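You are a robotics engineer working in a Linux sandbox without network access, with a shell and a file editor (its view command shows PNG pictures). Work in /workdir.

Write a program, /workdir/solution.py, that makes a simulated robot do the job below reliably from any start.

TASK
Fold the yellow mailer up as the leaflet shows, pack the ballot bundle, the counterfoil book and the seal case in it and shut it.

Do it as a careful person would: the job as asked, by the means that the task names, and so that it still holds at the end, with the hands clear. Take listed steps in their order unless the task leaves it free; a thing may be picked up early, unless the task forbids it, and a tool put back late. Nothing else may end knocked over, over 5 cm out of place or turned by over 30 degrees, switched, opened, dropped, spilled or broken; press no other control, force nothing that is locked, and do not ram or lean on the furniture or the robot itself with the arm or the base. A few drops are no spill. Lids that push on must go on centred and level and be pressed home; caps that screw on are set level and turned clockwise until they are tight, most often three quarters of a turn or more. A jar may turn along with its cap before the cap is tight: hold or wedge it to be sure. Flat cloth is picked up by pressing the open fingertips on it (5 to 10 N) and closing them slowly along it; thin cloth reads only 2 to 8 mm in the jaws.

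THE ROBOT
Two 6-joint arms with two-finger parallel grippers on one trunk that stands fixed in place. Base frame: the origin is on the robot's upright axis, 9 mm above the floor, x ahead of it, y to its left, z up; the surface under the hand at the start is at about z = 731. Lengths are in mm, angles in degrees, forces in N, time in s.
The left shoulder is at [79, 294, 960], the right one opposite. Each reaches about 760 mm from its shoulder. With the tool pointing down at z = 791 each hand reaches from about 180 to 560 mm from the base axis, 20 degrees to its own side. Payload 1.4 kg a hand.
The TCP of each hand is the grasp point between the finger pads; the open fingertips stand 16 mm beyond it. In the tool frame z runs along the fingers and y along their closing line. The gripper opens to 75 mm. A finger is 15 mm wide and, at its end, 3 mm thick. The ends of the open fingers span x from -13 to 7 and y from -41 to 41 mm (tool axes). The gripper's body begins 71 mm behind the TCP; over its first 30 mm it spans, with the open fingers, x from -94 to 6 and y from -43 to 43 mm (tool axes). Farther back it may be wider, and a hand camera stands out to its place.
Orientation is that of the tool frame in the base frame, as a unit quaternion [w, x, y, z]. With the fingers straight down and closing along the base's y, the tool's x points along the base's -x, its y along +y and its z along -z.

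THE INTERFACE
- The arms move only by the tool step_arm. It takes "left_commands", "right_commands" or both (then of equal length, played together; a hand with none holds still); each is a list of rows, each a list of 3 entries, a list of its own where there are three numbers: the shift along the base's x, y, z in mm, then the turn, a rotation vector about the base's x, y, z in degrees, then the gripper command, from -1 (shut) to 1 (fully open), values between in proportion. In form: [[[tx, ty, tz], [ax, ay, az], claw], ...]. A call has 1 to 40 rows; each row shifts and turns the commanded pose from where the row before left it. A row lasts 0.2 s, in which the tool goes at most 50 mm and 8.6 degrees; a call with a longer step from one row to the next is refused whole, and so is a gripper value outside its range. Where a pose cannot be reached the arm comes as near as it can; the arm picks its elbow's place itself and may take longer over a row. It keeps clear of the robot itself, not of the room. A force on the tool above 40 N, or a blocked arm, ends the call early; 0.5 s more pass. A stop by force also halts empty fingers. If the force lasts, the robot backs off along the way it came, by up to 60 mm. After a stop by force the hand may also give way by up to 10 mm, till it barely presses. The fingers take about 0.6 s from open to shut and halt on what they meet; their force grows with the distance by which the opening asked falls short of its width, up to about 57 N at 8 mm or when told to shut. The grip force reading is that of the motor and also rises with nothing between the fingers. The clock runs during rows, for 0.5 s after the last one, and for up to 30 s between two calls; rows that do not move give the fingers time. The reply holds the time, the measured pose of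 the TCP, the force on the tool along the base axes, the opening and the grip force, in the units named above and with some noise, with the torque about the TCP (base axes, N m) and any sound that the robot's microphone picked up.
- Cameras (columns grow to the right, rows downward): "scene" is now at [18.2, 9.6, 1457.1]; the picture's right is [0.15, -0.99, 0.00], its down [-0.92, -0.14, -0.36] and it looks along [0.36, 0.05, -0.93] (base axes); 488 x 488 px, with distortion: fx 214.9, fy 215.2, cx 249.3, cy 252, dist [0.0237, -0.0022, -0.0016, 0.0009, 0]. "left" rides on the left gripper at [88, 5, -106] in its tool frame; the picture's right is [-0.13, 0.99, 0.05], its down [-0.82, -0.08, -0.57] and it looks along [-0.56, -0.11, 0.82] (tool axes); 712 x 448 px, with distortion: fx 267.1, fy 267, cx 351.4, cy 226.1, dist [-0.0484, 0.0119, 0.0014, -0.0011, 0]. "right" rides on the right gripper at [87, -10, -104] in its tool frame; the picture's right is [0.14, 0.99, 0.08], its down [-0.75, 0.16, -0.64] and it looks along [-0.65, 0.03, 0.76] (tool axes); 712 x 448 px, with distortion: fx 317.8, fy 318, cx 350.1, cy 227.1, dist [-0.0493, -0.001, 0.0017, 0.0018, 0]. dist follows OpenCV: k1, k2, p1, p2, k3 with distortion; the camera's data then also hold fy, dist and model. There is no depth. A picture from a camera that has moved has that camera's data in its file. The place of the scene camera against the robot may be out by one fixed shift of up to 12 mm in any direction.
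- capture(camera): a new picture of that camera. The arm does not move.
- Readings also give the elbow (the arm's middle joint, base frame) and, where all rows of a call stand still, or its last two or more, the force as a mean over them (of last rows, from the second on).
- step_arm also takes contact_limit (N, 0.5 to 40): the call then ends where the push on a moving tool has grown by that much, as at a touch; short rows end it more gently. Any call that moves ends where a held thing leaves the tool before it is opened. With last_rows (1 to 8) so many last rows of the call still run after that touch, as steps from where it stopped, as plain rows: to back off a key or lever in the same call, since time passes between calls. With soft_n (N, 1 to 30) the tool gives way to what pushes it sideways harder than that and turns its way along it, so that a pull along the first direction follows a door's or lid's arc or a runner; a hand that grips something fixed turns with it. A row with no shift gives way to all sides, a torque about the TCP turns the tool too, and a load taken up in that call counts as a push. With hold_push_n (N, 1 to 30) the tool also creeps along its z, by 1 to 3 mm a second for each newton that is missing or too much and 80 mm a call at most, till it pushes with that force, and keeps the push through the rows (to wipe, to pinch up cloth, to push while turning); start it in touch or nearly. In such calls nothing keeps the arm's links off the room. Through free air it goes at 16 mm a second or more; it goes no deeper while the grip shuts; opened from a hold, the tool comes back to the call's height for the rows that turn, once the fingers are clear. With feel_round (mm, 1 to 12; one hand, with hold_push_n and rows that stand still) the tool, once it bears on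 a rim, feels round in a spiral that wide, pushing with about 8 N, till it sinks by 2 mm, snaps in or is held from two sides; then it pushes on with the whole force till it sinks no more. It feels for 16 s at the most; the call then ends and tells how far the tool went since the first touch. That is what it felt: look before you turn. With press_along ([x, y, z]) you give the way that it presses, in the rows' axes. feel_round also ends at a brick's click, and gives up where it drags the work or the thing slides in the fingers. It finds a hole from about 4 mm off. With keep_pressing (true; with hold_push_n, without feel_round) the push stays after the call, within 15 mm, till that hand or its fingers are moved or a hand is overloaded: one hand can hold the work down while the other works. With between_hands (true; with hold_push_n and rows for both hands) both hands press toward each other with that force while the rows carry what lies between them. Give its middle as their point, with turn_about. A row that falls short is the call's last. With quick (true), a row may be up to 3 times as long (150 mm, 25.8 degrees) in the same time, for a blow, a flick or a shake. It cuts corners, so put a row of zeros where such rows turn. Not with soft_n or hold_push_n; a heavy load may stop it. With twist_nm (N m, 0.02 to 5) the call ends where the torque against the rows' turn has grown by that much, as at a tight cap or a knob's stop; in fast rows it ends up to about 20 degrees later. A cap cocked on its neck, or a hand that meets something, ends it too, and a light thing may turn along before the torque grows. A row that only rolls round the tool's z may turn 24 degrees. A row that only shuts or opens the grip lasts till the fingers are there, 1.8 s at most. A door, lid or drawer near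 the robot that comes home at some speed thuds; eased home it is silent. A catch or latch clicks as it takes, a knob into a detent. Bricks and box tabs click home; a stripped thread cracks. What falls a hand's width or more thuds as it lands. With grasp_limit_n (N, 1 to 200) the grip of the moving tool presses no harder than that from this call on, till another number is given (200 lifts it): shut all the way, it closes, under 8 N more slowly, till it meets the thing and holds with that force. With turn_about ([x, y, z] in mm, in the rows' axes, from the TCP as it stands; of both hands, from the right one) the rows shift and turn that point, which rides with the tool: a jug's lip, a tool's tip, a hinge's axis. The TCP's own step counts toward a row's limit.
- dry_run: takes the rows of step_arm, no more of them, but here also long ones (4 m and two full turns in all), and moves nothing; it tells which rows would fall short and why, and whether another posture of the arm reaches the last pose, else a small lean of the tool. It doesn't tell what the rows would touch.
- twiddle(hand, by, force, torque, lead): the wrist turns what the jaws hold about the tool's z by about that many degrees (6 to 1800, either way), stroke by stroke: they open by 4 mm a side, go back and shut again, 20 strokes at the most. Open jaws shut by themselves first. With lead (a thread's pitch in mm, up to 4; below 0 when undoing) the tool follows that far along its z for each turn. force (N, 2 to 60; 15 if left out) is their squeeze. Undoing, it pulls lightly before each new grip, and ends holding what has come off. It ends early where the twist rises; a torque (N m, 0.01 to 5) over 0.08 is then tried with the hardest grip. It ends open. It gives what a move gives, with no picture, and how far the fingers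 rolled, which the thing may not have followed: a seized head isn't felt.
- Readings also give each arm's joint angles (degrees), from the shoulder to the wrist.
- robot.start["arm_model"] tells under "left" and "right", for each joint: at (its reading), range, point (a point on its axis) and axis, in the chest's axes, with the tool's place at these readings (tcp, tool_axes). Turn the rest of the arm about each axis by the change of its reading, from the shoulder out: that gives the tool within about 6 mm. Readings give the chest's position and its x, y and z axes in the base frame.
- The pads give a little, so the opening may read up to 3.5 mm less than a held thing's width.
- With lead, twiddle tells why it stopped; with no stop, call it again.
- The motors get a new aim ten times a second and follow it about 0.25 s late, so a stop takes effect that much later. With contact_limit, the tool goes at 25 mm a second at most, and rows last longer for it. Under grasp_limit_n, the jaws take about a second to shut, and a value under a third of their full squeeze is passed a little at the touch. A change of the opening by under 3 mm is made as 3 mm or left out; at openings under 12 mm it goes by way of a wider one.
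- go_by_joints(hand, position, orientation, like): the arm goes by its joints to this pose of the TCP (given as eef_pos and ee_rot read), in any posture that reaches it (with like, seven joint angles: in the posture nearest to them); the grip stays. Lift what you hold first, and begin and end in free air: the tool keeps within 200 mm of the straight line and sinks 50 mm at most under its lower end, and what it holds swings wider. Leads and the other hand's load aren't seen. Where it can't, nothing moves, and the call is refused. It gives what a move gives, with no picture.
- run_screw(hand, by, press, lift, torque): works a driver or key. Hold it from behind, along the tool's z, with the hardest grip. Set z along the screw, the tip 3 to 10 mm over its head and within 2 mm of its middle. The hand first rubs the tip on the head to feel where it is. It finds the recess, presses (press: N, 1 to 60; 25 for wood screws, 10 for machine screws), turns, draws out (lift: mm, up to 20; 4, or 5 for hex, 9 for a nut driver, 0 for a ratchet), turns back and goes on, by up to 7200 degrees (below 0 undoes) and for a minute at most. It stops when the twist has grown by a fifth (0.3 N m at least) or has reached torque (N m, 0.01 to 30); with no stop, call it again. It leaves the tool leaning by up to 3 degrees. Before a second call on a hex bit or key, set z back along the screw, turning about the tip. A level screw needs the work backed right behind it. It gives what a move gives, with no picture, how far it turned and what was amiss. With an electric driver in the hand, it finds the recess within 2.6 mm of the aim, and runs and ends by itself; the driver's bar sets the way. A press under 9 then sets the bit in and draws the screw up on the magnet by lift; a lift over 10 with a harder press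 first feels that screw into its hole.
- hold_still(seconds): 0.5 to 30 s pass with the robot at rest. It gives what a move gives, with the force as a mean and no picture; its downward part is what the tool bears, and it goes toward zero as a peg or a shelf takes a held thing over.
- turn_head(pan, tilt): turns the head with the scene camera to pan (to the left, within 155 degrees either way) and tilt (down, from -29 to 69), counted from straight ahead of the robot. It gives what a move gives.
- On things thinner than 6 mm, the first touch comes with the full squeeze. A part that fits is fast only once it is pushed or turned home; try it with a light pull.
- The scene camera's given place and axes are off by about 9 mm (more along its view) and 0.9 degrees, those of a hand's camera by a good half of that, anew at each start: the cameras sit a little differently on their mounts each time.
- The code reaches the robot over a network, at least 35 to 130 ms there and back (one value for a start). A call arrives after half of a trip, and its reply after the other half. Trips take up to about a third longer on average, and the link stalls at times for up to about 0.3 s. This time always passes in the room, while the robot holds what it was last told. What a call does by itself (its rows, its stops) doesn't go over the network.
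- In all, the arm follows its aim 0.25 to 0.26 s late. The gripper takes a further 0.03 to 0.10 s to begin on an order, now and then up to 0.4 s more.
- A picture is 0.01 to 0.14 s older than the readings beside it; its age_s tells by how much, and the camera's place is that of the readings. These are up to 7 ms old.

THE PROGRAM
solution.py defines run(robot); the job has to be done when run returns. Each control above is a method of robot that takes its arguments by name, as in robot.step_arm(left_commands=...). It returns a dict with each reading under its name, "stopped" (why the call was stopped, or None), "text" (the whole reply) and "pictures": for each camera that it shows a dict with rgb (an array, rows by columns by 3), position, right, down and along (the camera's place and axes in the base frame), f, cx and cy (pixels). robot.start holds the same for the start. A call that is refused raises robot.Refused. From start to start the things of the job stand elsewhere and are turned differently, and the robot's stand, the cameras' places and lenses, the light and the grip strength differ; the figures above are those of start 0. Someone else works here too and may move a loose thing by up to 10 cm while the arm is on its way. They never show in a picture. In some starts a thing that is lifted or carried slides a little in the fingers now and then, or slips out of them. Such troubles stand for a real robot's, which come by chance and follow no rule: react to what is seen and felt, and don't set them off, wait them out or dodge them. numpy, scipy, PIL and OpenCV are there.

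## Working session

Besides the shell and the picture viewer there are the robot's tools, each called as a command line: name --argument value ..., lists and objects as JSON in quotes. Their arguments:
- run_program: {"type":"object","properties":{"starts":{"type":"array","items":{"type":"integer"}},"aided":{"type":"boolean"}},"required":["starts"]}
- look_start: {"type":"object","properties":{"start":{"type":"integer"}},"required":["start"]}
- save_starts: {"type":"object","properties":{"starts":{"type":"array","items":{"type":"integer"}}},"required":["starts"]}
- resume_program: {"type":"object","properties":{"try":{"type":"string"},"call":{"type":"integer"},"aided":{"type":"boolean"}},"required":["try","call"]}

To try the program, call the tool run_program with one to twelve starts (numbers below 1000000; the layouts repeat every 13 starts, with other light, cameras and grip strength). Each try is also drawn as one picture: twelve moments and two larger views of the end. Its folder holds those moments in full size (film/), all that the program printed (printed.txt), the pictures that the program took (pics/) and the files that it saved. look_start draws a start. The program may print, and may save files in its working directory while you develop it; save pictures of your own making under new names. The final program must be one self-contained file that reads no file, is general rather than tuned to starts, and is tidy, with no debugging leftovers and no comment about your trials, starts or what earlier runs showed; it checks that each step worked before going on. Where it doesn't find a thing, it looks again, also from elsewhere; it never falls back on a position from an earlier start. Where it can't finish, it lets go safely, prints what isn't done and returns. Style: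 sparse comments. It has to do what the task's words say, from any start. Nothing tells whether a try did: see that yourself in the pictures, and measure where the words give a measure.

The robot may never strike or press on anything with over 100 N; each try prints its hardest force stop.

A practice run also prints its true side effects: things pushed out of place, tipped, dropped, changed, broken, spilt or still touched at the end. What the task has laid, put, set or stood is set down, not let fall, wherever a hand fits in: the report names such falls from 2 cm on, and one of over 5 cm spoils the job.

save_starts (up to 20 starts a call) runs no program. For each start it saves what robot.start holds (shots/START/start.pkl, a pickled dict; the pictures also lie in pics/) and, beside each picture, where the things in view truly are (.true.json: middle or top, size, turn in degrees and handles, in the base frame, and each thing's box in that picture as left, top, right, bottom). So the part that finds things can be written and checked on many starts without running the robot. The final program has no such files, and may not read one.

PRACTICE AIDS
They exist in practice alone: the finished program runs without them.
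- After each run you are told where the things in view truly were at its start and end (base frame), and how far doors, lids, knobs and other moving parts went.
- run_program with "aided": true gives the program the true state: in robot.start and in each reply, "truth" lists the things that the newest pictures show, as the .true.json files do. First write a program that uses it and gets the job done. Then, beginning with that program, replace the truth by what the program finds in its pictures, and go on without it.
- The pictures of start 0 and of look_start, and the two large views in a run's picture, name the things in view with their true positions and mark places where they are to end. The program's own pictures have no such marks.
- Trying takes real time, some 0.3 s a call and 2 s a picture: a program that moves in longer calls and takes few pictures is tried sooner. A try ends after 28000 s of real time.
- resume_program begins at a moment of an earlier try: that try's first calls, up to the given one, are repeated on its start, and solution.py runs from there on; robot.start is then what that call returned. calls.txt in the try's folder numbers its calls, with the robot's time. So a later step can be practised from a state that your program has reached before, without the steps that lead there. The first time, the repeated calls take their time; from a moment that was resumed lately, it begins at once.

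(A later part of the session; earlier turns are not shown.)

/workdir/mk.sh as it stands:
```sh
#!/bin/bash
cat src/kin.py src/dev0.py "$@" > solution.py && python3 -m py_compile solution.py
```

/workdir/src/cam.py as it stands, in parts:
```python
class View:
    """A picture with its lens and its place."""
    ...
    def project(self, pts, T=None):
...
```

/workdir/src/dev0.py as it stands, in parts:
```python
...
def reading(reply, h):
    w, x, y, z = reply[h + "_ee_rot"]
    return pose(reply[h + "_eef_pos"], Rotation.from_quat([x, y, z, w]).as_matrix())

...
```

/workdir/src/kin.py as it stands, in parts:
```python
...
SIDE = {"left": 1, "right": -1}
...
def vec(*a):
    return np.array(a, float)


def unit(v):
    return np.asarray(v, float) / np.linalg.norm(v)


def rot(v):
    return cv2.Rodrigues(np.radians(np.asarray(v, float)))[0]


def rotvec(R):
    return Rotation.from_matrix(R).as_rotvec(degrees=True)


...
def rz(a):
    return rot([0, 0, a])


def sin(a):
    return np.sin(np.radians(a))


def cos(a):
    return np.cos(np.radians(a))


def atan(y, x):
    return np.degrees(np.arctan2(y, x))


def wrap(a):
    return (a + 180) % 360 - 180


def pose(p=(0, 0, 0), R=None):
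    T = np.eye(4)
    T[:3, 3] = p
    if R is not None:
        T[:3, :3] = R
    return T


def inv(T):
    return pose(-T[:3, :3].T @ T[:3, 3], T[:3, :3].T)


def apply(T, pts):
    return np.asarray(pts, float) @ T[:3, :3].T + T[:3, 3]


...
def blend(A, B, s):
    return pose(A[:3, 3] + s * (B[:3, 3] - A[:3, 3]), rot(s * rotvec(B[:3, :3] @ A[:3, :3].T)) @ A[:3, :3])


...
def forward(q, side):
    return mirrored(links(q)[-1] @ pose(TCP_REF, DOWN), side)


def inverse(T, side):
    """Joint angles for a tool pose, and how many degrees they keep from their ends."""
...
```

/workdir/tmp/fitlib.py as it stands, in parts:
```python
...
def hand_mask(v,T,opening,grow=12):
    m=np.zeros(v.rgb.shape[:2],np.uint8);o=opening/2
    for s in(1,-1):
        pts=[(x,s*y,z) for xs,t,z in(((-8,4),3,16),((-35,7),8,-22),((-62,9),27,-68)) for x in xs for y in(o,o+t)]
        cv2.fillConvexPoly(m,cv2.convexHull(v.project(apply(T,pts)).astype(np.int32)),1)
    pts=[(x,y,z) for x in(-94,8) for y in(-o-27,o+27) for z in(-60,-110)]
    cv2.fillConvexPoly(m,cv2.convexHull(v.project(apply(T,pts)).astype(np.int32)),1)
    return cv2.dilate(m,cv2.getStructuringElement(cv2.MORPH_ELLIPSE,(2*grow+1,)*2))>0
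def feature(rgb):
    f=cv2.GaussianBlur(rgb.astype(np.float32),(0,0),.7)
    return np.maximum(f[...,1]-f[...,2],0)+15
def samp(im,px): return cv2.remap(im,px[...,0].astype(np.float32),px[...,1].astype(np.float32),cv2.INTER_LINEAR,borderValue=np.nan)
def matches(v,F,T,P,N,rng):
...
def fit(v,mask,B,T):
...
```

View /workdir/tmp/a.png

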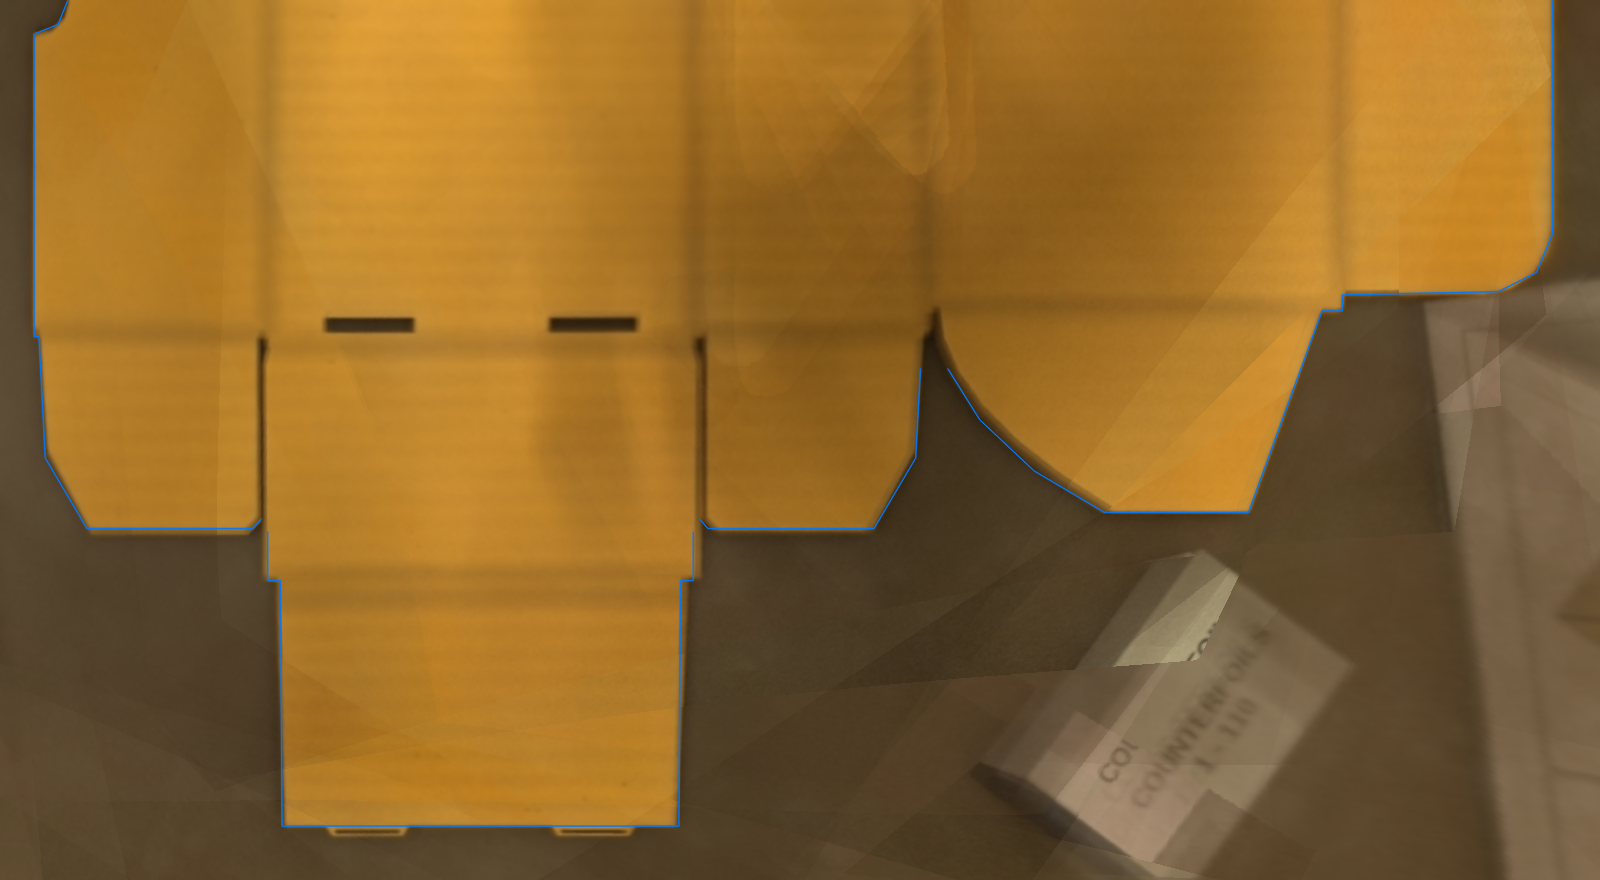

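```bash
cd /workdir && cat > tmp/fit2.py <<'E'
exec(open('tmp/fitlib.py').read())
D=pickle.load(open('tmp/D.pkl','rb'))
Ls={r:pickle.load(open(f'runs/{r}/log.pkl','rb')) for r in('004_start0','004_start13')}
Bs={r:pose([376.4,-17.4,z],rz(-7.6)) for r,z in(('004_start0',732.7),('004_start13',749.3))}
names='fw e0 e1u e1v e2u ev ow iw0 iw1 iv w1 w2 w3 w4 w5 wv w6 w7 t0 t1 tu s0 s1'.split()
par=vec(139.5,138,136,143,122,166,68,62.5,62,258,147,156,167.5,181,198,160,240,263,92,91,335,99.3,103.7)
def half(p):
    fw,e0,e1u,e1v,e2u,ev,ow,iw0,iw1,iv,w1,w2,w3,w4,w5,wv,w6,w7,t0,t1,tu,s0,s1=p
    return [(-fw,11),(-fw,104),None,(-e0,105),(-e1u,e1v),(-e2u,ev),(-72,ev),None,(-ow,168),(-ow,180),None,(-iw0,183),(-iw1,iv),(-49,iv),None,(-19,iv),(19,iv),None,(49,iv),(iw1,iv),(iw0,183),None,(ow,180),(ow,168),None,(72,ev),(e2u,ev),(e1u,e1v),(e1u+(e0-e1u)*.7,e1v+(105-e1v)*.7),None,(w1,113),(w2,128),(w3,140.5),(w4,151),(w5,wv),(w6,wv),(w7,97),None,(271,t0),(318,t1),None,(tu,72),(tu,0),None,(47,s1),(23,s1),None,(-23,s1),(-47,s1),None,(23,s0),(47,s0),None,(-47,s0),(-23,s0)]
H0=half(par)
def samples(p=None):
    H=half(par if p is None else p);P,N=[],[]
    for a,b,a0,b0 in zip(H,H[1:],H0,H0[1:]):
        if a is None or b is None: continue
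        a,b=vec(*a),vec(*b);n=max(2,int(np.linalg.norm(vec(*b0)-a0)/4));t=unit(b-a)
        for k in range(n):
            q=a+(b-a)*(k+.5)/n
            for s in(1,-1): P.append([q[0],s*q[1],1.5]);N.append([-t[1],s*t[0],0])
    return np.array(P),np.array(N)
V=[]
for run,i,h,Tt,Tc,T,n,r in D:
    e=Ls[run][i];v=View(e['reply']['pictures'][h]);m=hand_mask(v,Tt,e['last'][h+'_opening'],8);F=feature(v.rgb);F[m]=np.nan;V.append([run,v,m,F,T])
for it in range(3):
    P,N=samples();J=np.stack([samples(par+np.eye(len(par))[k])[0]-P for k in range(len(par))],-1)
    A=np.eye(len(par))*1e-2;g=np.zeros(len(par));rs=[]
    for w in V:
        run,v,m,F,T=w;B=Bs[run]
        T,n,r=fit(v,m,B,T);w[4]=T;rs.append(r)
        Pw=apply(B,P);ok,mm,nn=matches(v,F,T,Pw,N@B[:3,:3].T,2.5)
        f=lambda Pw,T:np.sum((v.project(Pw[ok],T)-mm[ok])*nn[ok],1)
        r0=f(Pw,T);wt=1/np.sqrt(1+(r0/.7)**2)
        Jp=np.stack([f(apply(B,P+J[...,k]),T)-r0 for k in range(len(par))],1)*wt[:,None]
        Jc=np.stack([(f(Pw,T@pose(x[:3]*.01,rot(x[3:]*.01)))-r0)*100 for x in np.eye(6)],1)*wt[:,None]
        Jp=Jp-Jc@np.linalg.lstsq(Jc,Jp,rcond=None)[0]
        A+=Jp.T@Jp;g+=Jp.T@(r0*wt)
    c=np.zeros(len(par));c[0]=1;c[20]=1;A+=1e4*np.outer(c,c)
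    par=par-np.linalg.solve(A,g);print(np.mean(rs),dict(zip(names,par.round(1).tolist())))
D2=[d[:5]+(fit(w[1],w[2],Bs[w[0]],w[4])) for d,w in zip(D,V)]
pickle.dump(D2,open('tmp/D2.pkl','wb'))
s=3.2
U,Vv=np.meshgrid(np.arange(-150,350,1/s),np.arange(0,275,1/s));acc=np.zeros(U.shape+(3,));W=np.zeros(U.shape)+1e-9
for run,v,mask,F,T in V:
  for sg in(1,-1):
    Pw=apply(Bs[run],np.stack([U,sg*Vv,0*U+1.5],-1));px=v.project(Pw,T)
    w=np.nan_to_num(samp(cv2.blur((~mask).astype(np.float32),(15,15))**4,px))*(apply(inv(T),Pw)[...,2]>50)/np.linalg.norm(Pw-T[:3,3],axis=-1)**4*1e10
    acc+=w[...,None]*np.nan_to_num(samp(v.rgb.astype(np.float32),px));W+=w
im=acc/W[...,None];g=im[...,0]
def dips(p,x):
    p=ndimage.gaussian_filter1d(p,3)-ndimage.gaussian_filter1d(p,12);return [round(x[k],1) for k in range(1,len(p)-1) if p[k]<p[k-1] and p[k]<p[k+1] and p[k]<-1.2]
print(np.array(dips(g[60:250].mean(0),U[0])),np.array(dips(g[:,430:530].mean(1),Vv[:,0])),np.array(dips(g[:,100:230].mean(1),Vv[:,0])),np.array(dips(g[:,1120:1230].mean(1),Vv[:,0])))
E
python3 tmp/fit2.py
cat > tmp/fit3.py <<'E'
exec(open('tmp/fitlib.py').read())
D=pickle.load(open('tmp/D2.pkl','rb'))
np.set_printoptions(precision=2)
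for run in('004_start0','004_start13'):
  for h in SIDE:
    E=[d for d in D if d[0]==run and d[2]==h and d[6]>100]
    def res(x):
        R=[]
        for _,i,_,Tt,Tc,T,n,r in E:
            q=inverse(Tt,SIDE[h])[0];M=inv(Tt)@Tc
            M=pose(x[6:9])@M@pose(R=rot(x[9:12]))
            A=forward(q+x[:6],SIDE[h]);Bq=T@inv(M)
            R+=[Bq[:3,3]-A[:3,3],rotvec(Bq[:3,:3]@A[:3,:3].T)*2]
        return np.r_[np.concatenate(R),x/vec(3,3,3,3,3,3,4,4,4,.5,.5,.5)*.5]
    s=least_squares(res,np.zeros(12));print(run,h,s.x);print(s.fun[:-12].reshape(-1,6)/[1,1,1,2,2,2])
E
python3 tmp/fit3.py
```

```text
0.5836278050094852 {'fw': 139.1, 'e0': 137.2, 'e1u': 134.7, 'e1v': 142.2, 'e2u': 121.3, 'ev': 166.9, 'ow': 67.9, 'iw0': 63.7, 'iw1': 60.9, 'iv': 258.5, 'w1': 145.3, 'w2': 154.9, 'w3': 167.4, 'w4': 181.3, 'w5': 196.6, 'wv': 160.6, 'w6': 239.7, 'w7': 262.4, 't0': 92.5, 't1': 91.9, 'tu': 335.4, 's0': 99.3, 's1': 103.8}
0.18600960937595848 {'fw': 139.1, 'e0': 137.2, 'e1u': 134.7, 'e1v': 142.0, 'e2u': 121.3, 'ev': 167.0, 'ow': 67.9, 'iw0': 63.8, 'iw1': 60.8, 'iv': 258.7, 'w1': 145.2, 'w2': 154.8, 'w3': 167.5, 'w4': 181.3, 'w5': 196.5, 'wv': 160.7, 'w6': 239.7, 'w7': 262.3, 't0': 92.5, 't1': 92.0, 'tu': 335.4, 's0': 99.3, 's1': 103.8}
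0.1779762102730726 {'fw': 139.1, 'e0': 137.2, 'e1u': 134.7, 'e1v': 142.0, 'e2u': 121.3, 'ev': 167.0, 'ow': 67.9, 'iw0': 63.8, 'iw1': 60.8, 'iv': 258.7, 'w1': 145.2, 'w2': 154.8, 'w3': 167.5, 'w4': 181.3, 'w5': 196.5, 'wv': 160.7, 'w6': 239.7, 'w7': 262.3, 't0': 92.5, 't1': 92.0, 'tu': 335.4, 's0': 99.3, 's1': 103.8}
[-140.9  -66.6   66.2  138.4  267.8  337.5] [ 72.8  80.3 108.4 148.4 180.  187.5 205.9 221.2 236.6 244.4 260.3] [105.  121.6 129.7 137.2 144.7 152.2 168.8] [ 96.2 162.5 210.  238.4]
004_start0 left [ 0.36  0.46  0.19 -0.75  1.59  0.92  9.14  2.31 -8.85 -0.27  0.34  0.1 ]
[[ 0.29  0.23  0.61  0.05 -0.32  0.06]
 [ 0.52 -1.38  0.27 -0.02 -0.54 -0.06]
 [ 1.48 -0.   -1.12  0.02 -0.18  0.31]
 [ 0.7   0.03 -0.82  0.14 -0.12  0.24]
 [-0.83 -1.55  0.28  0.29  0.14 -0.2 ]
 [-0.47  0.29  0.35  0.28  0.23  0.16]
 [-0.44 -1.84  0.85 -0.05 -0.42 -0.21]
 [ 0.24 -0.52  1.15  0.13 -0.11  0.2 ]
 [-0.08  1.12 -0.66  0.32  0.13 -0.03]
 [ 0.08  0.89 -0.46  0.33  0.13 -0.09]
 [-0.13  1.18 -0.55  0.33  0.1  -0.05]]
004_start0 right [-0.33  1.52 -1.83  1.78  1.67  1.71 -2.88  4.59  2.77  0.09  0.01 -0.1 ]
[[ 0.82  0.09  0.18 -0.06 -0.23 -0.03]
 [ 1.92  0.68  0.64 -0.27 -0.41  0.13]
 [ 1.84 -2.29 -1.34 -0.27 -0.32 -0.23]
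 [ 1.94 -0.3  -0.29 -0.18 -0.21 -0.24]
 [-1.35  1.32  0.03 -0.2   0.31  0.23]
 [-1.25  0.5   0.29 -0.14  0.32 -0.05]
 [ 0.22  2.54  0.72  0.01 -0.22  0.33]
 [ 0.83  1.28  1.31 -0.07  0.07 -0.  ]
 [-1.51 -2.89 -1.69 -0.18  0.38  0.17]]
004_start13 left [ 0.32  0.5   0.08 -0.67  1.56  0.68  0.26 -2.78 -3.52  0.2   0.04  0.09]
[[ 0.28  0.17  0.57  0.02 -0.29  0.08]
 [ 0.64 -1.34  0.24 -0.05 -0.47 -0.06]
 [ 1.12 -0.13 -1.21  0.07 -0.2   0.32]
 [ 1.11  0.23 -0.8   0.14 -0.07  0.31]
 [-0.83 -1.35  0.51  0.32  0.11 -0.17]
 [-0.67  0.1   0.25  0.26  0.24  0.15]
 [-0.47 -1.81  0.73 -0.02 -0.43 -0.19]
 [ 0.16 -0.69  1.12  0.1  -0.16  0.16]
 [-0.13  1.   -0.56  0.34  0.16 -0.06]
 [ 0.21  1.23 -0.35  0.34  0.14 -0.08]
 [-0.06  0.92 -0.55  0.41  0.09 -0.08]]
004_start13 right [-0.33  1.3  -1.63  1.81  1.81  1.88  2.46 -0.69 -2.93  0.04 -0.29 -0.17]
[[ 0.34  0.99  0.51 -0.02 -0.22  0.03]
 [ 1.62  1.36  0.81 -0.25 -0.42  0.19]
 [ 1.82 -2.02 -1.04 -0.22 -0.33 -0.21]
 [ 1.63 -0.28 -0.22 -0.12 -0.23 -0.17]
 [-0.99  0.79  0.1  -0.12  0.26  0.24]
 [-0.46  0.57  0.2  -0.08  0.27 -0.  ]
 [ 0.87  1.47  1.31  0.03  0.1   0.05]
 [-2.01 -2.32 -1.92 -0.09  0.4   0.21]]
```

```bash
cd /workdir && cat > tmp/fr.py <<'E'
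exec(open('tmp/fitlib.py').read())
np.set_printoptions(precision=2)
for run in('004_start0',):
  L=pickle.load(open(f'runs/{run}/log.pkl','rb'))
  for h in SIDE:
    prev=inverse(reading(L[0]['reply'],h),SIDE[h])[0]
    for i,e in enumerate(L[:66]):
        if 'cmd' in e and h+'_commands' in e['kw']:
            qc=inverse(e['cmd'][h],SIDE[h])[0];q=inverse(reading(e['reply'],h),SIDE[h])[0]
            print(h,i,(qc-prev).round(0),q-qc);prev=qc
E
python3 tmp/fr.py
```

```text
left 1 [-47. -14.  15.  -0.   0. -27.] [ 0.29 -0.18  0.27 -0.31  0.28  0.22]
left 4 [ 59.  46. -51.  10.  -2.  39.] [ 0.2  -1.    0.87 -0.39  0.4   0.11]
left 6 [-1.  6. 16. -4. -9. -3.] [ 0.18 -0.87 -0.54  0.49  0.4   0.12]
left 8 [ 19.  -5.   4.  -2.  16. -38.] [-0.14  0.83 -0.32  0.4  -0.55  0.47]
left 10 [ -0.  19. -36.  13.   9. -29.] [-0.07 -0.83  0.37  0.13 -0.58  0.31]
left 12 [-12. -25.  48. -37. -14. -14.] [ 0.11  0.78 -0.66  0.76  0.28  0.27]
left 14 [  2.  11. -19.   8.  10. -38.] [-0.14 -0.78  0.44 -0.02 -0.47  0.45]
left 16 [-23. -13.  23.  -1. -23. 151.] [ 0.17  0.59 -0.29  0.2   0.4  -0.52]
left 18 [  4.   7. -10.  -5. -24. -43.] [-0.21 -1.05  0.82 -0.33  0.42  0.72]
left 20 [ 23. -13.   6.  -8.  39.  -5.] [-0.14  0.75 -0.53  0.57 -0.5   0.27]
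left 22 [0. 0. 0. 0. 0. 0.] [-0.11  0.62 -0.32  0.24 -0.26  0.16]
left 24 [0. 0. 0. 0. 0. 0.] [-0.09  0.62 -0.32  0.33 -0.32  0.08]
left 26 [-70. -33.  20.  28.  -3. -20.] [ 0.3  -0.9   0.75  0.19 -0.11  0.33]
left 52 [ 60.  10.  -0. -33. -34. -43.] [-0.15 -0.6   0.85  0.24  0.63  0.25]
left 60 [-60. -10.   0.  33.  34.  43.] [ 0.51 -0.48  0.49  0.   -0.36 -0.49]
right 1 [ -3. -25.  29.  -3.  -1.  16.] [ 0.04  0.57 -0.67  0.42  0.12 -0.62]
right 27 [ 55.  41. -44.   7.  -2.  35.] [-0.3  -0.95  0.99 -0.61  0.3  -0.63]
right 29 [-1.  8. 14. -3. -8. -3.] [ 0.19 -0.66 -0.09  0.17  0.31  0.07]
right 31 [ 20.  -7.   8.  -5.  15. -37.] [-0.51  0.96 -0.58  0.55 -0.23  0.01]
right 33 [  1.  15. -29.   8.   9. -29.] [-0.43 -1.2   1.24 -0.64 -0.19  0.13]
right 35 [-13. -20.  38. -31. -14. -15.] [-0.16  1.13 -0.31 -0.08  0.32  0.16]
right 37 [  2.  10. -17.   6.  10. -38.] [-0.22 -0.47  0.32 -0.16 -0.33  0.26]
right 39 [-25.  -9.  16.   4. -22. 149.] [-0.01  0.98 -0.73  0.45  0.36 -0.72]
right 41 [  5.   7. -10.  -3. -24. -43.] [-0.49 -0.49  0.41 -0.27  0.29  0.14]
right 43 [ 23. -16.  11. -13.  38.  -3.] [-0.49  0.98 -0.81  0.73 -0.34 -0.22]
right 45 [-18.  38. -43.  44.  14.   9.] [ 0.11 -0.45  0.22 -0.52 -0.37 -0.59]
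right 47 [0. 0. 0. 0. 0. 0.] [ 0.1  -0.54  0.37 -0.64 -0.24 -0.47]
right 49 [0. 0. 0. 0. 0. 0.] [ 0.12 -0.55  0.33 -0.64 -0.33 -0.6 ]
right 51 [-48. -66.  56. -14. -16. -25.] [ 0.28  0.83  0.59 -0.75  0.49  0.21]
right 52 [ 64.  32. -24.  -7.   0.  44.] [-0.24 -0.43  0.28 -0.39 -0.2  -0.35]
right 54 [  6.   1.  -1.   0.  -0. -59.] [0. 0. 0. 0. 0. 0.]
right 56 [ 0. -0.  0.  0. -0. -0.] [0. 0. 0. 0. 0. 0.]
right 58 [-10. -11.  16.  -5.   0. 127.] [ 0.57  0.99 -1.26  1.31  0.22 -0.36]
right 60 [ -44.    1.    7.   -7.    0. -114.] [ 0.79 -1.46  1.58 -0.33  0.42  1.01]
right 61 [  0.  11.   6. -17.   0.   0.] [ 0.41 -1.39  0.24  0.04  0.21  0.06]
right 62 [ 0.  0.  0. -1.  0.  0.] [ 0.38 -1.18  0.08  0.24  0.15  0.04]
right 63 [ 0.  0.  0. -1.  0.  0.] [ 0.37 -1.26  0.04  0.36  0.15  0.03]
right 64 [ 0.  0.  0. -1.  0.  0.] [ 0.39 -1.34  0.18  0.3   0.15  0.04]
right 65 [ 0.  0.  0. -1.  0.  0.] [ 0.42 -1.34  0.36  0.2   0.29  0.08]
```

```bash
cd /workdir && cat > src/dev0.py <<'E'
import pickle, time, builtins
np.set_printoptions(precision=1, suppress=True, linewidth=200)
_out = []
def say(*a): _out.append(" ".join(map(str, a)))

def reading(reply, h):
    w, x, y, z = reply[h + "_ee_rot"]
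    return pose(reply[h + "_eef_pos"], Rotation.from_quat([x, y, z, w]).as_matrix())

LAG = vec(0.25, 0.9, 0.55, 0.3, 0.37, 0.35)
TIP = vec(-1, 0, 15.5)

def tool(tip, z, x, y=0.0):
    z = unit(z); x = unit(x - np.dot(x, z) * z)
    R = np.array([x, np.cross(z, x), z]).T
    return pose(np.asarray(tip, float) - R @ (TIP + [0, y, 0]), R)

class Bot:
    def __init__(self, robot):
        self.robot = robot
        self.last = robot.start
        self.off = {"left": vec(0.34, 0.48, 0.13, -0.7, 1.58, 0.8), "right": vec(-0.33, 1.4, -1.73, 1.8, 1.74, 1.8)}
        self.cmd = {h: reading(robot.start, h) for h in SIDE}
        self.aim = {h: self.at(h) for h in SIDE}
        self.dir = {h: np.zeros(6) for h in SIDE}
        self.grip = {h: float(np.clip(robot.start[h + "_opening"], 0, 75)) for h in SIDE}
        self.log = [dict(call="start", reply=robot.start, tag="", last=robot.start)]
        self.tag = ""
        self.t0 = time.time()
        self.B = np.eye(4)
        self.known = {}
    def call(self, name, **kw):
        r = getattr(self.robot, name)(**kw)
        if "left_eef_pos" in r: self.last = r
        self.log.append(dict(call=name, kw=kw, reply=r, tag=self.tag, last=self.last, wall=time.time() - self.t0))
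        return r
    def save(self):
        pickle.dump(self.log, open("log.pkl", "wb"))
        open("out.txt", "w").write("\n".join(_out) + "\n")
    def at(self, h): return forward(inverse(reading(self.last, h), SIDE[h])[0] + self.off[h], SIDE[h])
    def cap(self, c): return self.call("capture", camera=c)["pictures"][c]
    def move(self, left=None, right=None, mm=30, deg=6, rest=0, grip=None, world=False, **kw):
        F = np.eye(4) if world else self.B
        paths = {h: [F @ T for T in (p if isinstance(p, list) else [p])] or [self.aim[h]] for h, p in (("left", left), ("right", right)) if p is not None}
        if grip is not None:
            for h in paths: self.grip[h] = grip[h] if isinstance(grip, dict) else grip
        cur = {h: self.aim[h] for h in paths}
        steps = {h: [cur[h]] for h in paths}
        for i in range(max(map(len, paths.values()))):
            goal = {h: p[min(i, len(p) - 1)] for h, p in paths.items()}
            n = max(max(np.linalg.norm(goal[h][:3, 3] - cur[h][:3, 3]) / mm, np.linalg.norm(rotvec(goal[h][:3, :3] @ cur[h][:3, :3].T)) / deg) for h in paths)
            n = max(1, int(np.ceil(n)))
            for h in paths:
                steps[h] += [blend(cur[h] @ pose(TIP), goal[h] @ pose(TIP), (k + 1) / n) @ pose(-TIP) for k in range(n)]
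            cur = goal
        cmds = {}
        for h in paths:
            steps[h] += [cur[h]] * rest
            iks = [inverse(T, SIDE[h]) for T in steps[h]]
            w = min(iks, key=lambda k: k[1])
            if w[1] < 1: say("!! reach", self.tag, h, w)
            cmds[h] = [self.cmd[h]]
            for (q0, _), (q1, _) in zip(iks, iks[1:]):
                self.dir[h] = np.clip(self.dir[h] + (q1 - q0) / 0.25, -1, 1)
                cmds[h].append(forward(q1 - self.off[h] + LAG * self.dir[h], SIDE[h]))
        total = len(steps[h]) - 1
        for a in range(0, total, 40):
            b = min(a + 40, total)
            rows = {h + "_commands": [[(B[:3, 3] - A[:3, 3]).tolist(), rotvec(B[:3, :3] @ A[:3, :3].T).tolist(), self.grip[h] / 37.5 - 1] for A, B in zip(cmds[h][a:b], cmds[h][a + 1:b + 1])] for h in paths}
            r = self.call("step_arm", **rows, **kw)
            extra = [l for l in r["text"].split("\n") if not l.startswith(("t:", "left_", "right_", "chest", "head pan", "left joints allow", "right joints allow"))]
            if extra or r["stopped"]: say("  >>", len(self.log) - 1, self.tag, extra)
            if r["stopped"] or "out of reach" in r["text"]:
                for h in paths: self.cmd[h] = reading(r, h); self.aim[h] = self.at(h)
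                self.log[-1]["cmd"] = dict(self.cmd)
                return r
            for h in paths: self.cmd[h] = cmds[h][b]; self.aim[h] = steps[h][b]
            self.log[-1].update(cmd=dict(self.cmd), aim=dict(self.aim))
        return r
    def st(self, h):
        A = self.at(h); I = inv(self.B)
        p = apply(I @ A, TIP)
        return f"{h[0]}{p} e{p - apply(I @ self.aim[h], TIP)} F{(I[:3, :3] @ self.last[h + '_ft_force']).round().astype(int)}"
    def truth(self):
        return {t["name"].replace("yellow mailer ", ""): t for t in self.log[-1]["reply"].get("truth", [])}
    def show(self, hs="", label=""):
        T = self.truth(); m = T.get("yellow mailer")
        box = f"box{apply(inv(self.B), m['centre']).round().astype(int)} y{wrap(m['yaw'] + 90 - atan(self.B[1, 0], self.B[0, 0])):.0f} t{m['tilt']}" if m else ""
        say(len(self.log) - 1, label, *[self.st(h) for h in SIDE if h[0] in hs], box, " ".join(("".join(w[0] for w in n.split()) if n != "lid" else n) + f"={t['now']:.0f}" for n, t in sorted(T.items()) if abs(t.get("now", 0)) > 0.5))

def run(robot):
    b = Bot(robot)
    try:
        main(b)
    finally:
        say("wall", round(time.time() - b.t0))
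        b.save()
E
cat > exp/e2.py <<'E'
def main(b):
    b.B=pose([376.4,-17.4,732.7],rz(-7.6))
    b.call('turn_head',pan=0,tilt=62)
    H=lambda z:tool([-20,-50,z],[0.2,0.2,-1],[-1,0,0])
    Lf=lambda v,z,t=35:tool([0,v,z],[0,-sin(t),-cos(t)],[-1,0,0],-3)
    b.move(right=H(60),left=Lf(272,40),grip=0,rest=1); b.cap('scene'); b.cap('left'); b.show('lr')
    say(list(b.truth()))
    b.move(right=H(10),left=Lf(272,10),mm=10,rest=1); b.show('lr')
    b.move(right=H(-8),left=Lf(272,-3),mm=4,rest=1); b.show('lr')
    b.cap('left')
    for v in(266,262,259,256,253):
        b.move(left=Lf(v,-2),mm=3,rest=1); b.show('l')
    b.cap('left')
    for a in (3,6,10,15,20,30,45,60,75,90,105,120,135,120,90,60,30):
        r=65-min(a,60)/60*10
        b.move(left=Lf(188+r*cos(a),-2+r*sin(a)),mm=4,rest=1); b.show('l',a)
        if a in(20,90): b.cap('left')
    b.move(left=Lf(280,90)); b.cap('left'); b.show('l')
    b.call('hold_still',seconds=5); b.show()
    b.call('hold_still',seconds=15); b.show()
E
./mk.sh exp/e2.py
```

```text
(no output)
```

run_program --starts '[0]' --aided true

```text
start 0: the program ran to its end; ended at 63 s after 37 calls; force stops 0; side effects: returns is still touched; picture: runs/005_start0/film.png
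truly, at the start (base frame, mm): yellow mailer middle [376.0, -17.0, 733.0], turned -98.0 degrees; ballot bundle middle [529.0, 334.0, 739.0], turned 98.0 degrees; yellow mailer inside top [380.0, -18.0, 734.0], turned -98.0 degrees; counterfoil book middle [549.0, -268.0, 739.0], turned 46.0 degrees; seal case middle [283.0, 393.0, 739.0], turned 85.0 degrees; yellow mailer left inner wall middle [406.0, 205.0, 733.0], turned to 0.0 degrees (shut 90.0, open 0.0); yellow mailer left wall top middle [401.0, 166.0, 733.0], turned to 0.0 degrees (shut 90.0, open 0.0); yellow mailer left front ear middle [294.0, 130.0, 733.0], turned to -0.0 degrees (shut 90.0, open 0.0); yellow mailer left outer wall middle [396.0, 126.0, 733.0], turned to 0.0 degrees (shut 90.0, open 0.0); yellow mailer left back ear middle [495.0, 103.0, 733.0], turned to 0.0 degrees (shut 90.0, open 0.0); yellow mailer front wall middle [275.0, -4.0, 733.0], turned to 0.0 degrees (shut 90.0, open 0.0); yellow mailer right inner wall middle [347.0, -240.0, 733.0], turned to 0.0 degrees (shut 90.0, open 0.0); yellow mailer right wall top middle [352.0, -201.0, 733.0], turned to 0.0 degrees (shut 90.0, open 0.0); yellow mailer back wall middle [479.0, -31.0, 733.0], turned to 0.0 degrees (shut 90.0, open 0.0); yellow mailer left lid wing middle [596.0, 79.0, 733.0], turned to 0.0 degrees (shut 90.0, open 0.0); yellow mailer right outer wall middle [357.0, -161.0, 733.0], turned to -0.0 degrees (shut 90.0, open 0.0)
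truly, at the end (base frame, mm): yellow mailer middle [377.0, -17.0, 733.0], turned -98.0 degrees; ballot bundle middle [529.0, 334.0, 739.0], turned 98.0 degrees; yellow mailer inside top [381.0, -18.0, 734.0], turned -98.0 degrees; counterfoil book middle [549.0, -268.0, 739.0], turned 46.0 degrees; seal case middle [283.0, 393.0, 739.0], turned 85.0 degrees; yellow mailer right outer wall middle [357.0, -161.0, 733.0], turned to -0.0 degrees (shut 90.0, open 0.0); yellow mailer front wall middle [275.0, -4.0, 733.0], turned to 0.0 degrees (shut 90.0, open 0.0); yellow mailer right front ear middle [258.0, -138.0, 733.0], turned to -0.0 degrees (shut 90.0, open 0.0); yellow mailer left inner wall middle [406.0, 205.0, 733.0], turned to 0.0 degrees (shut 90.0, open 0.0); yellow mailer right wall top middle [352.0, -200.0, 733.0], turned to 0.0 degrees (shut 90.0, open 0.0); yellow mailer back wall middle [479.0, -31.0, 733.0], turned to 0.0 degrees (shut 90.0, open 0.0); yellow mailer left wall top middle [401.0, 166.0, 733.0], turned to -0.0 degrees (shut 90.0, open 0.0); yellow mailer right back ear middle [460.0, -165.0, 733.0], turned to -0.0 degrees (shut 90.0, open 0.0); yellow mailer right inner wall middle [347.0, -239.0, 733.0], turned to 0.0 degrees (shut 90.0, open 0.0); yellow mailer left outer wall middle [396.0, 127.0, 733.0], turned to -0.0 degrees (shut 90.0, open 0.0); yellow mailer left front ear middle [294.0, 130.0, 733.0], turned to -0.0 degrees (shut 90.0, open 0.0)
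truly, parts that move: yellow mailer left inner wall turns from 90 (shut) to 0 (open) degrees: 0 at the start, 0 to 0 on the way, 0 at the end; yellow mailer left wall top turns from 90 (shut) to 0 (open) degrees: 0 at the start, 0 to 0 on the way, -0 at the end; yellow mailer left front ear turns from 90 (shut) to 0 (open) degrees: -0 at the start, -0 to -0 on the way, -0 at the end; yellow mailer left outer wall turns from 90 (shut) to 0 (open) degrees: 0 at the start, 0 to 0 on the way, -0 at the end; yellow mailer left back ear turns from 90 (shut) to 0 (open) degrees: 0 at the start, 0 to 0 on the way, -0 at the end; yellow mailer front wall turns from 90 (shut) to 0 (open) degrees: 0 at the start, 0 to 0 on the way, 0 at the end; yellow mailer right inner wall turns from 90 (shut) to 0 (open) degrees: 0 at the start, 0 to 0 on the way, 0 at the end; yellow mailer right wall top turns from 90 (shut) to 0 (open) degrees: 0 at the start, 0 to 0 on the way, 0 at the end
```

```bash
cd /workdir && cat > last.sh <<'E'
#!/bin/bash
d=$(ls -dt runs/*/ | head -1); echo $d; cat $d/out.txt | cut -c1-${1:-220}
E
chmod +x last.sh; ./last.sh
```

```text
runs/005_start0/
4  l[ -0.4 274.7  35.6] e[-0.4  0.2 -2.7] F[-3 -1  0] r[-21.2 -50.8  58.4] e[-1.2 -0.8 -1.6] F[-1 -2  0] box[0 0 0] y-0 t0 
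['yellow mailer', 'ballot bundle', 'inside', 'counterfoil book', 'seal case', 'left inner wall', 'left wall top', 'right outer wall', 'front wall', 'right front ear', 'left outer wall', 'right wall top', 'back wall', 'ri
5  l[ -1.8 274.8   5.4] e[-1.8  0.4 -2.9] F[-1  0  1] r[-22.2 -51.2   8.2] e[-2.2 -1.2 -1.8] F[ 0 -1  1] box[0 0 0] y-0 t0 
6  l[ -3.2 274.6  -4.3] e[-3.2  0.2  0.4] F[-2 -1  3] r[-22.6 -51.6   1.9] e[-2.6 -1.6  9.9] F[-2 -3 11] box[0 0 0] y-0 t0 
8  l[ -0.9 267.8  -3.7] e[-0.9 -0.6  0.1] F[ 1  0 -1] box[0 0 0] y-0 t0 
9  l[ -0.6 264.9  -3.7] e[-0.6  0.4  0.1] F[ 1  1 -1] box[0 0 0] y-0 t0 
10  l[ -0.8 260.8  -3.3] e[-0.8 -0.6  0.4] F[ 2  1 -2] box[1 0 0] y-0 t0 
11  l[ -0.2 260.6  -3.5] e[-0.2  2.1  0.2] F[ 2  2 -1] box[1 0 0] y-0 t0 
12  l[  0.2 260.2  -3.6] e[0.2 4.7 0.1] F[1 3 1] box[1 0 0] y-0 t0 
14 3 l[ -1.5 257.8  -0.8] e[-1.5  2.9 -0.5] F[1 2 0] box[1 0 0] y-0 t0 
15 6 l[ -1.2 253.6   2.6] e[-1.2 -0.5 -0.4] F[1 0 0] box[1 0 0] y-0 t0 
16 10 l[ -1.2 253.6   6.4] e[-1.2  0.7 -0.9] F[ 1  0 -1] box[1 0 0] y-0 t0 
17 15 l[ -0.6 251.6  11.5] e[-0.6  0.8 -1. ] F[ 1  1 -1] box[1 0 0] y-0 t0 
18 20 l[  0.4 248.7  16. ] e[ 0.4  0.3 -1.4] F[ 2  1 -1] box[1 0 0] y-0 t0 
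20 30 l[ -4.1 241.5  24.3] e[-4.1 -0.9 -2. ] F[ 1  1 -2] box[1 0 0] y-0 t0 
21 45 l[ -1.1 230.1  36.8] e[-1.1 -1.  -0.2] F[ 3  1 -1] box[1 0 0] y-0 t0 
22 60 l[ -0.6 217.5  42.8] e[-0.6 -0.5 -1.1] F[2 2 0] box[1 0 0] y-0 t0 
23 75 l[ -2.2 205.1  48.7] e[-2.2  0.4 -0.7] F[ 1  1 -1] box[1 0 0] y-0 t0 
24 90 l[ -1.1 191.   50.8] e[-1.1  0.6 -0.5] F[ 2  1 -1] box[1 0 0] y-0 t0 
26 105 l[ -1.1 176.9  48.8] e[-1.1  0.7 -0.6] F[ 2  1 -1] box[1 0 0] y-0 t0 
27 120 l[ -0.8 162.6  44.3] e[-0.8 -0.3  0.4] F[-1  1  1] box[1 0 0] y-0 t0 
28 135 l[ -1.6 151.3  33.6] e[-1.6 -0.3 -1.6] F[0 0 1] box[1 0 0] y-0 t0 
29 120 l[ -0.2 163.6  44. ] e[-0.2  0.6  0.1] F[-1  1 -1] box[1 0 0] y-0 t0 
30 90 l[  1.  191.   52.6] e[1.  0.5 1.3] F[ 0 -1  0] box[1 0 0] y-0 t0 
32 60 l[ -0.1 217.9  42.5] e[-0.1 -0.  -1.5] F[-1  0  0] box[1 0 0] y-0 t0 
33 30 l[ -0.6 241.5  25.3] e[-0.6 -0.9 -1. ] F[-2  0  1] box[1 0 0] y-0 t0 
35  l[  1.3 283.7  88. ] e[ 1.3  1.3 -0.3] F[-1  0 -1] box[1 0 0] y-0 t0 
36  box[1 0 0] y-0 t0 
37  box[1 0 0] y-0 t0 
wall 79
```

```bash
cd /workdir && cat > exp/e3.py <<'E'
def main(b):
    b.B=pose([376.4,-17.4,732.7],rz(-7.6))
    H=lambda z:tool([-20,-50,z],[0.2,0.2,-1],[-1,0,0])
    b.move(right=[H(60),H(10)],grip=0);b.move(right=H(-10),mm=5)
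    for t,g in((0,0),(8,0),(10,75),(25,75),(45,75),(65,75)):
        Lf=lambda v,z:tool([0,v,z],[0,-sin(t),-cos(t)],[-1,0,0],g/2+(1.5 if g else -3))
        b.move(left=Lf(270,20),grip=g)
        b.move(left=Lf(270,-8),mm=6); b.show('l',(t,g))
        b.move(left=Lf(252,-5),mm=4); b.show('l')
        b.move(left=Lf(251,3),mm=2); b.show('l')
        b.move(left=Lf(248,15),mm=3); b.show('l')
        if t in(25,65): b.cap('left')
        b.move(left=Lf(280,15),mm=10); b.show()
E
./mk.sh exp/e3.py
```

```text
(no output)
```

run_program --starts '[0]' --aided true

```text
start 0: the program ran to its end; ended at 59 s after 40 calls; force stops 0; side effects: returns is still touched; picture: runs/006_start0/film.png
truly, at the start (base frame, mm): yellow mailer middle [376.0, -17.0, 733.0], turned -98.0 degrees; ballot bundle middle [529.0, 334.0, 739.0], turned 98.0 degrees; yellow mailer inside top [380.0, -18.0, 734.0], turned -98.0 degrees; counterfoil book middle [549.0, -268.0, 739.0], turned 46.0 degrees; seal case middle [283.0, 393.0, 739.0], turned 85.0 degrees; yellow mailer left inner wall middle [406.0, 205.0, 733.0], turned to 0.0 degrees (shut 90.0, open 0.0); yellow mailer left wall top middle [401.0, 166.0, 733.0], turned to 0.0 degrees (shut 90.0, open 0.0); yellow mailer left front ear middle [294.0, 130.0, 733.0], turned to -0.0 degrees (shut 90.0, open 0.0); yellow mailer left outer wall middle [396.0, 126.0, 733.0], turned to 0.0 degrees (shut 90.0, open 0.0); yellow mailer left back ear middle [495.0, 103.0, 733.0], turned to 0.0 degrees (shut 90.0, open 0.0); yellow mailer front wall middle [275.0, -4.0, 733.0], turned to 0.0 degrees (shut 90.0, open 0.0); yellow mailer right inner wall middle [347.0, -240.0, 733.0], turned to 0.0 degrees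 (shut 90.0, open 0.0); yellow mailer right wall top middle [352.0, -201.0, 733.0], turned to 0.0 degrees (shut 90.0, open 0.0); yellow mailer back wall middle [479.0, -31.0, 733.0], turned to 0.0 degrees (shut 90.0, open 0.0); yellow mailer left lid wing middle [596.0, 79.0, 733.0], turned to 0.0 degrees (shut 90.0, open 0.0); yellow mailer right outer wall middle [357.0, -161.0, 733.0], turned to -0.0 degrees (shut 90.0, open 0.0)
truly, at the end (base frame, mm): yellow mailer middle [377.0, -17.0, 733.0], turned -98.0 degrees; ballot bundle middle [532.0, 326.0, 739.0], turned 99.0 degrees; yellow mailer inside top [381.0, -18.0, 734.0], turned -98.0 degrees; counterfoil book middle [549.0, -268.0, 739.0], turned 46.0 degrees; seal case middle [283.0, 393.0, 739.0], turned 85.0 degrees; yellow mailer left inner wall middle [407.0, 205.0, 734.0], turned to 1.0 degrees (shut 90.0, open 0.0); yellow mailer right outer wall middle [357.0, -161.0, 733.0], turned to 0.0 degrees (shut 90.0, open 0.0); yellow mailer front wall middle [275.0, -3.0, 733.0], turned to 0.0 degrees (shut 90.0, open 0.0); yellow mailer left wall top middle [402.0, 166.0, 733.0], turned to 0.9 degrees (shut 90.0, open 0.0); yellow mailer right front ear middle [258.0, -137.0, 733.0], turned to -0.0 degrees (shut 90.0, open 0.0); yellow mailer right wall top middle [352.0, -200.0, 733.0], turned to 0.0 degrees (shut 90.0, open 0.0); yellow mailer left outer wall middle [396.0, 127.0, 733.0], turned to 0.0 degrees (shut 90.0, open 0.0); yellow mailer back wall middle [479.0, -31.0, 733.0], turned to -0.0 degrees (shut 90.0, open 0.0); yellow mailer right back ear middle [460.0, -165.0, 733.0], turned to 0.0 degrees (shut 90.0, open 0.0); yellow mailer right inner wall middle [347.0, -239.0, 733.0],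 turned to 0.0 degrees (shut 90.0, open 0.0); yellow mailer left back ear middle [496.0, 103.0, 733.0], turned to 0.0 degrees (shut 90.0, open 0.0)
truly, parts that move: yellow mailer left inner wall turns from 90 (shut) to 0 (open) degrees: 0 at the start, 0 to 2.8 on the way, 1 at the end; yellow mailer left wall top turns from 90 (shut) to 0 (open) degrees: 0 at the start, 0 to 3.1 on the way, 0.9 at the end; yellow mailer left front ear turns from 90 (shut) to 0 (open) degrees: -0 at the start, -0 to -0 on the way, 0 at the end; yellow mailer left outer wall turns from 90 (shut) to 0 (open) degrees: 0 at the start, 0 to 5 on the way, 0 at the end; yellow mailer left back ear turns from 90 (shut) to 0 (open) degrees: 0 at the start, 0 to 0 on the way, 0 at the end; yellow mailer front wall turns from 90 (shut) to 0 (open) degrees: 0 at the start, 0 to 0 on the way, 0 at the end; yellow mailer right inner wall turns from 90 (shut) to 0 (open) degrees: 0 at the start, 0 to 0 on the way, 0 at the end; yellow mailer right wall top turns from 90 (shut) to 0 (open) degrees: 0 at the start, 0 to 0 on the way, 0 at the end
```

```bash
cd /workdir && ./last.sh
```

```text
runs/006_start0/
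4 (0, 0) l[ -1.8 273.4  -5.7] e[-1.8  0.4  2.3] F[0 0 8] box[1 0 0] y-0 t0 
5  l[ -2.2 260.7  -4.8] e[-2.2  5.7  0.2] F[0 1 1] box[1 0 0] y-0 t0 
6  l[ -1.6 260.1   3.4] e[-1.6  6.1  0.4] F[ 1  1 -2] box[1 0 0] y-0 t0 liw=1 low=2 lwt=1
7  l[ -1.8 259.   13.9] e[-1.8  8.  -1.1] F[ 0  2 -1] box[1 0 0] y-0 t0 liw=2 low=4 lwt=3
8  box[1 0 0] y-0 t0 liw=1 lwt=1
10 (8, 0) l[ -2.3 273.1  -5.7] e[-2.3  0.1  2.8] F[-1  1  6] box[1 0 0] y-0 t0 liw=1 lwt=1
11  l[ -1.3 260.2  -4.6] e[-1.3  5.3  0.9] F[3 2 0] box[1 0 0] y-0 t0 liw=1 lwt=1
12  l[ -1.8 260.1   0.8] e[-1.8  6.1 -1.7] F[ 1  2 -2] box[1 0 0] y-0 t0 liw=1 low=2 lwt=1
13  l[ -1.2 259.   13.8] e[-1.2  8.  -0.8] F[ 0  1 -2] box[1 0 0] y-0 t0 liw=3 low=5 lwt=3
14  box[1 0 0] y-0 t0 liw=1 lwt=1
16 (10, 75) l[ -1.9 231.    1.8] e[-1.9 -0.5  3. ] F[0 2 6] box[1 0 0] y-0 t0 liw=1 lwt=1
17  l[ -2.1 220.3   1.6] e[-2.1  6.7 -0.2] F[0 3 0] box[1 0 0] y-0 t0 liw=1 lwt=1
18  l[ -2.6 220.7   8.2] e[-2.6  8.1 -1.6] F[0 2 0] box[1 0 0] y-0 t0 liw=1 low=2 lwt=1
19  l[ -2.  219.2  20.5] e[-2.   9.6 -1.3] F[ 1  3 -1] box[1 0 0] y-0 t0 liw=3 low=5 lwt=3
20  box[1 0 0] y-0 t0 liw=1 lwt=1
22 (25, 75) l[ -3.2 235.   11.4] e[-3.2  0.3  3. ] F[-1  0  6] box[1 0 0] y-0 t0 liw=1 lwt=1
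23  l[ -1.4 223.9  11.7] e[-1.4  7.2  0.3] F[2 4 1] box[1 0 0] y-0 t0 liw=1 lwt=1
24  l[ -2.4 223.8  16.7] e[-2.4  8.2 -2.8] F[ 0  2 -1] box[1 0 0] y-0 t0 liw=1 low=2 lwt=1
25  l[ -2.2 222.5  28.3] e[-2.2  9.9 -3.2] F[ 0  2 -1] box[1 0 0] y-0 t0 liw=2 low=4 lwt=3
27  box[1 0 0] y-0 t0 liw=1 lwt=1
29 (45, 75) l[  1.4 243.4  23.2] e[1.4 1.  3.7] F[-1  1  4] box[1 0 0] y-0 t0 liw=1 lwt=1
30  l[  1.5 231.7  24.1] e[1.5 7.3 1.5] F[ 2  5 -1] box[1 0 0] y-0 t0 liw=1 lwt=1
31  l[  1.3 231.7  27.1] e[ 1.3  8.3 -3.5] F[ 1  3 -1] box[1 0 0] y-0 t0 liw=1 low=1 lwt=1
32  l[  1.4 230.5  37.2] e[ 1.4 10.1 -5.4] F[ 1  5 -1] box[1 0 0] y-0 t0 liw=2 low=4 lwt=2
33  box[1 0 0] y-0 t0 liw=1 lwt=1
35 (65, 75) l[  1.5 253.6  35.6] e[1.5 0.1 8.3] F[-3 -1  4] box[1 0 0] y-0 t0 liw=1 lwt=1
36  l[  3.8 242.5  34.3] e[3.8 7.  3.9] F[0 4 2] box[1 0 0] y-0 t0 
37  l[  3.6 242.   34. ] e[ 3.6  7.5 -4.3] F[1 4 0] box[1 0 0] y-0 t0 
38  l[  3.9 240.8  46.3] e[ 3.9  9.3 -4. ] F[ 2  5 -1] box[1 0 0] y-0 t0 liw=2 low=2 lwt=3
40  box[1 0 0] y-0 t0 liw=1 lwt=1
wall 84
```

```bash
cd /workdir && cat > exp/e4.py <<'E'
def main(b):
    b.B=pose([376.4,-17.4,732.7],rz(-7.6))
    H=lambda z:tool([20,-80,z],[0.2,0.3,-1],[-1,0,0])
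    b.move(right=[H(60),H(10)],grip=0);b.move(right=H(-10),mm=5)
    for u,tops in((-96,(60,90,120,150,170)),(96,(170,))):
      Lf=lambda v,z,t=5:tool([u,v,z],[0.2*(u>0),-sin(t),-cos(t)],[-1,0,0],-3)
      arc=lambda a,r,t=5:Lf(105+r*cos(a)+2*sin(a),r*sin(a)-2*cos(a),t)
      b.move(left=[Lf(178,90),Lf(178,20)],grip=0)
      b.move(left=Lf(178,-7),mm=6)
      b.move(left=Lf(160,-4),mm=4); b.show('l')
      b.move(left=[arc(a,55) for a in(0,10,20,30,40)],mm=4); b.show('l')
      prev=40
      for top in tops:
        b.move(left=[arc(a,50,5+max(0,a-50)*.2) for a in range(prev,top+1,10)],mm=6); b.show('l',top)
        if top==170: b.cap('left')
        if u>0: b.call('hold_still',seconds=10); b.show('l')
        prev=max(20,top-110)
        b.move(left=[arc(a,50,5+max(0,a-50)*.2) for a in range(top,prev-1,-10)],mm=10); b.show('',('back',prev))
        b.call('hold_still',seconds=3); b.show()
      b.call('hold_still',seconds=10); b.show()
      b.move(left=Lf(178,90))
    b.cap('left');b.cap('scene'); b.show()
E
./mk.sh exp/e4.py
```

```text
(no output)
```

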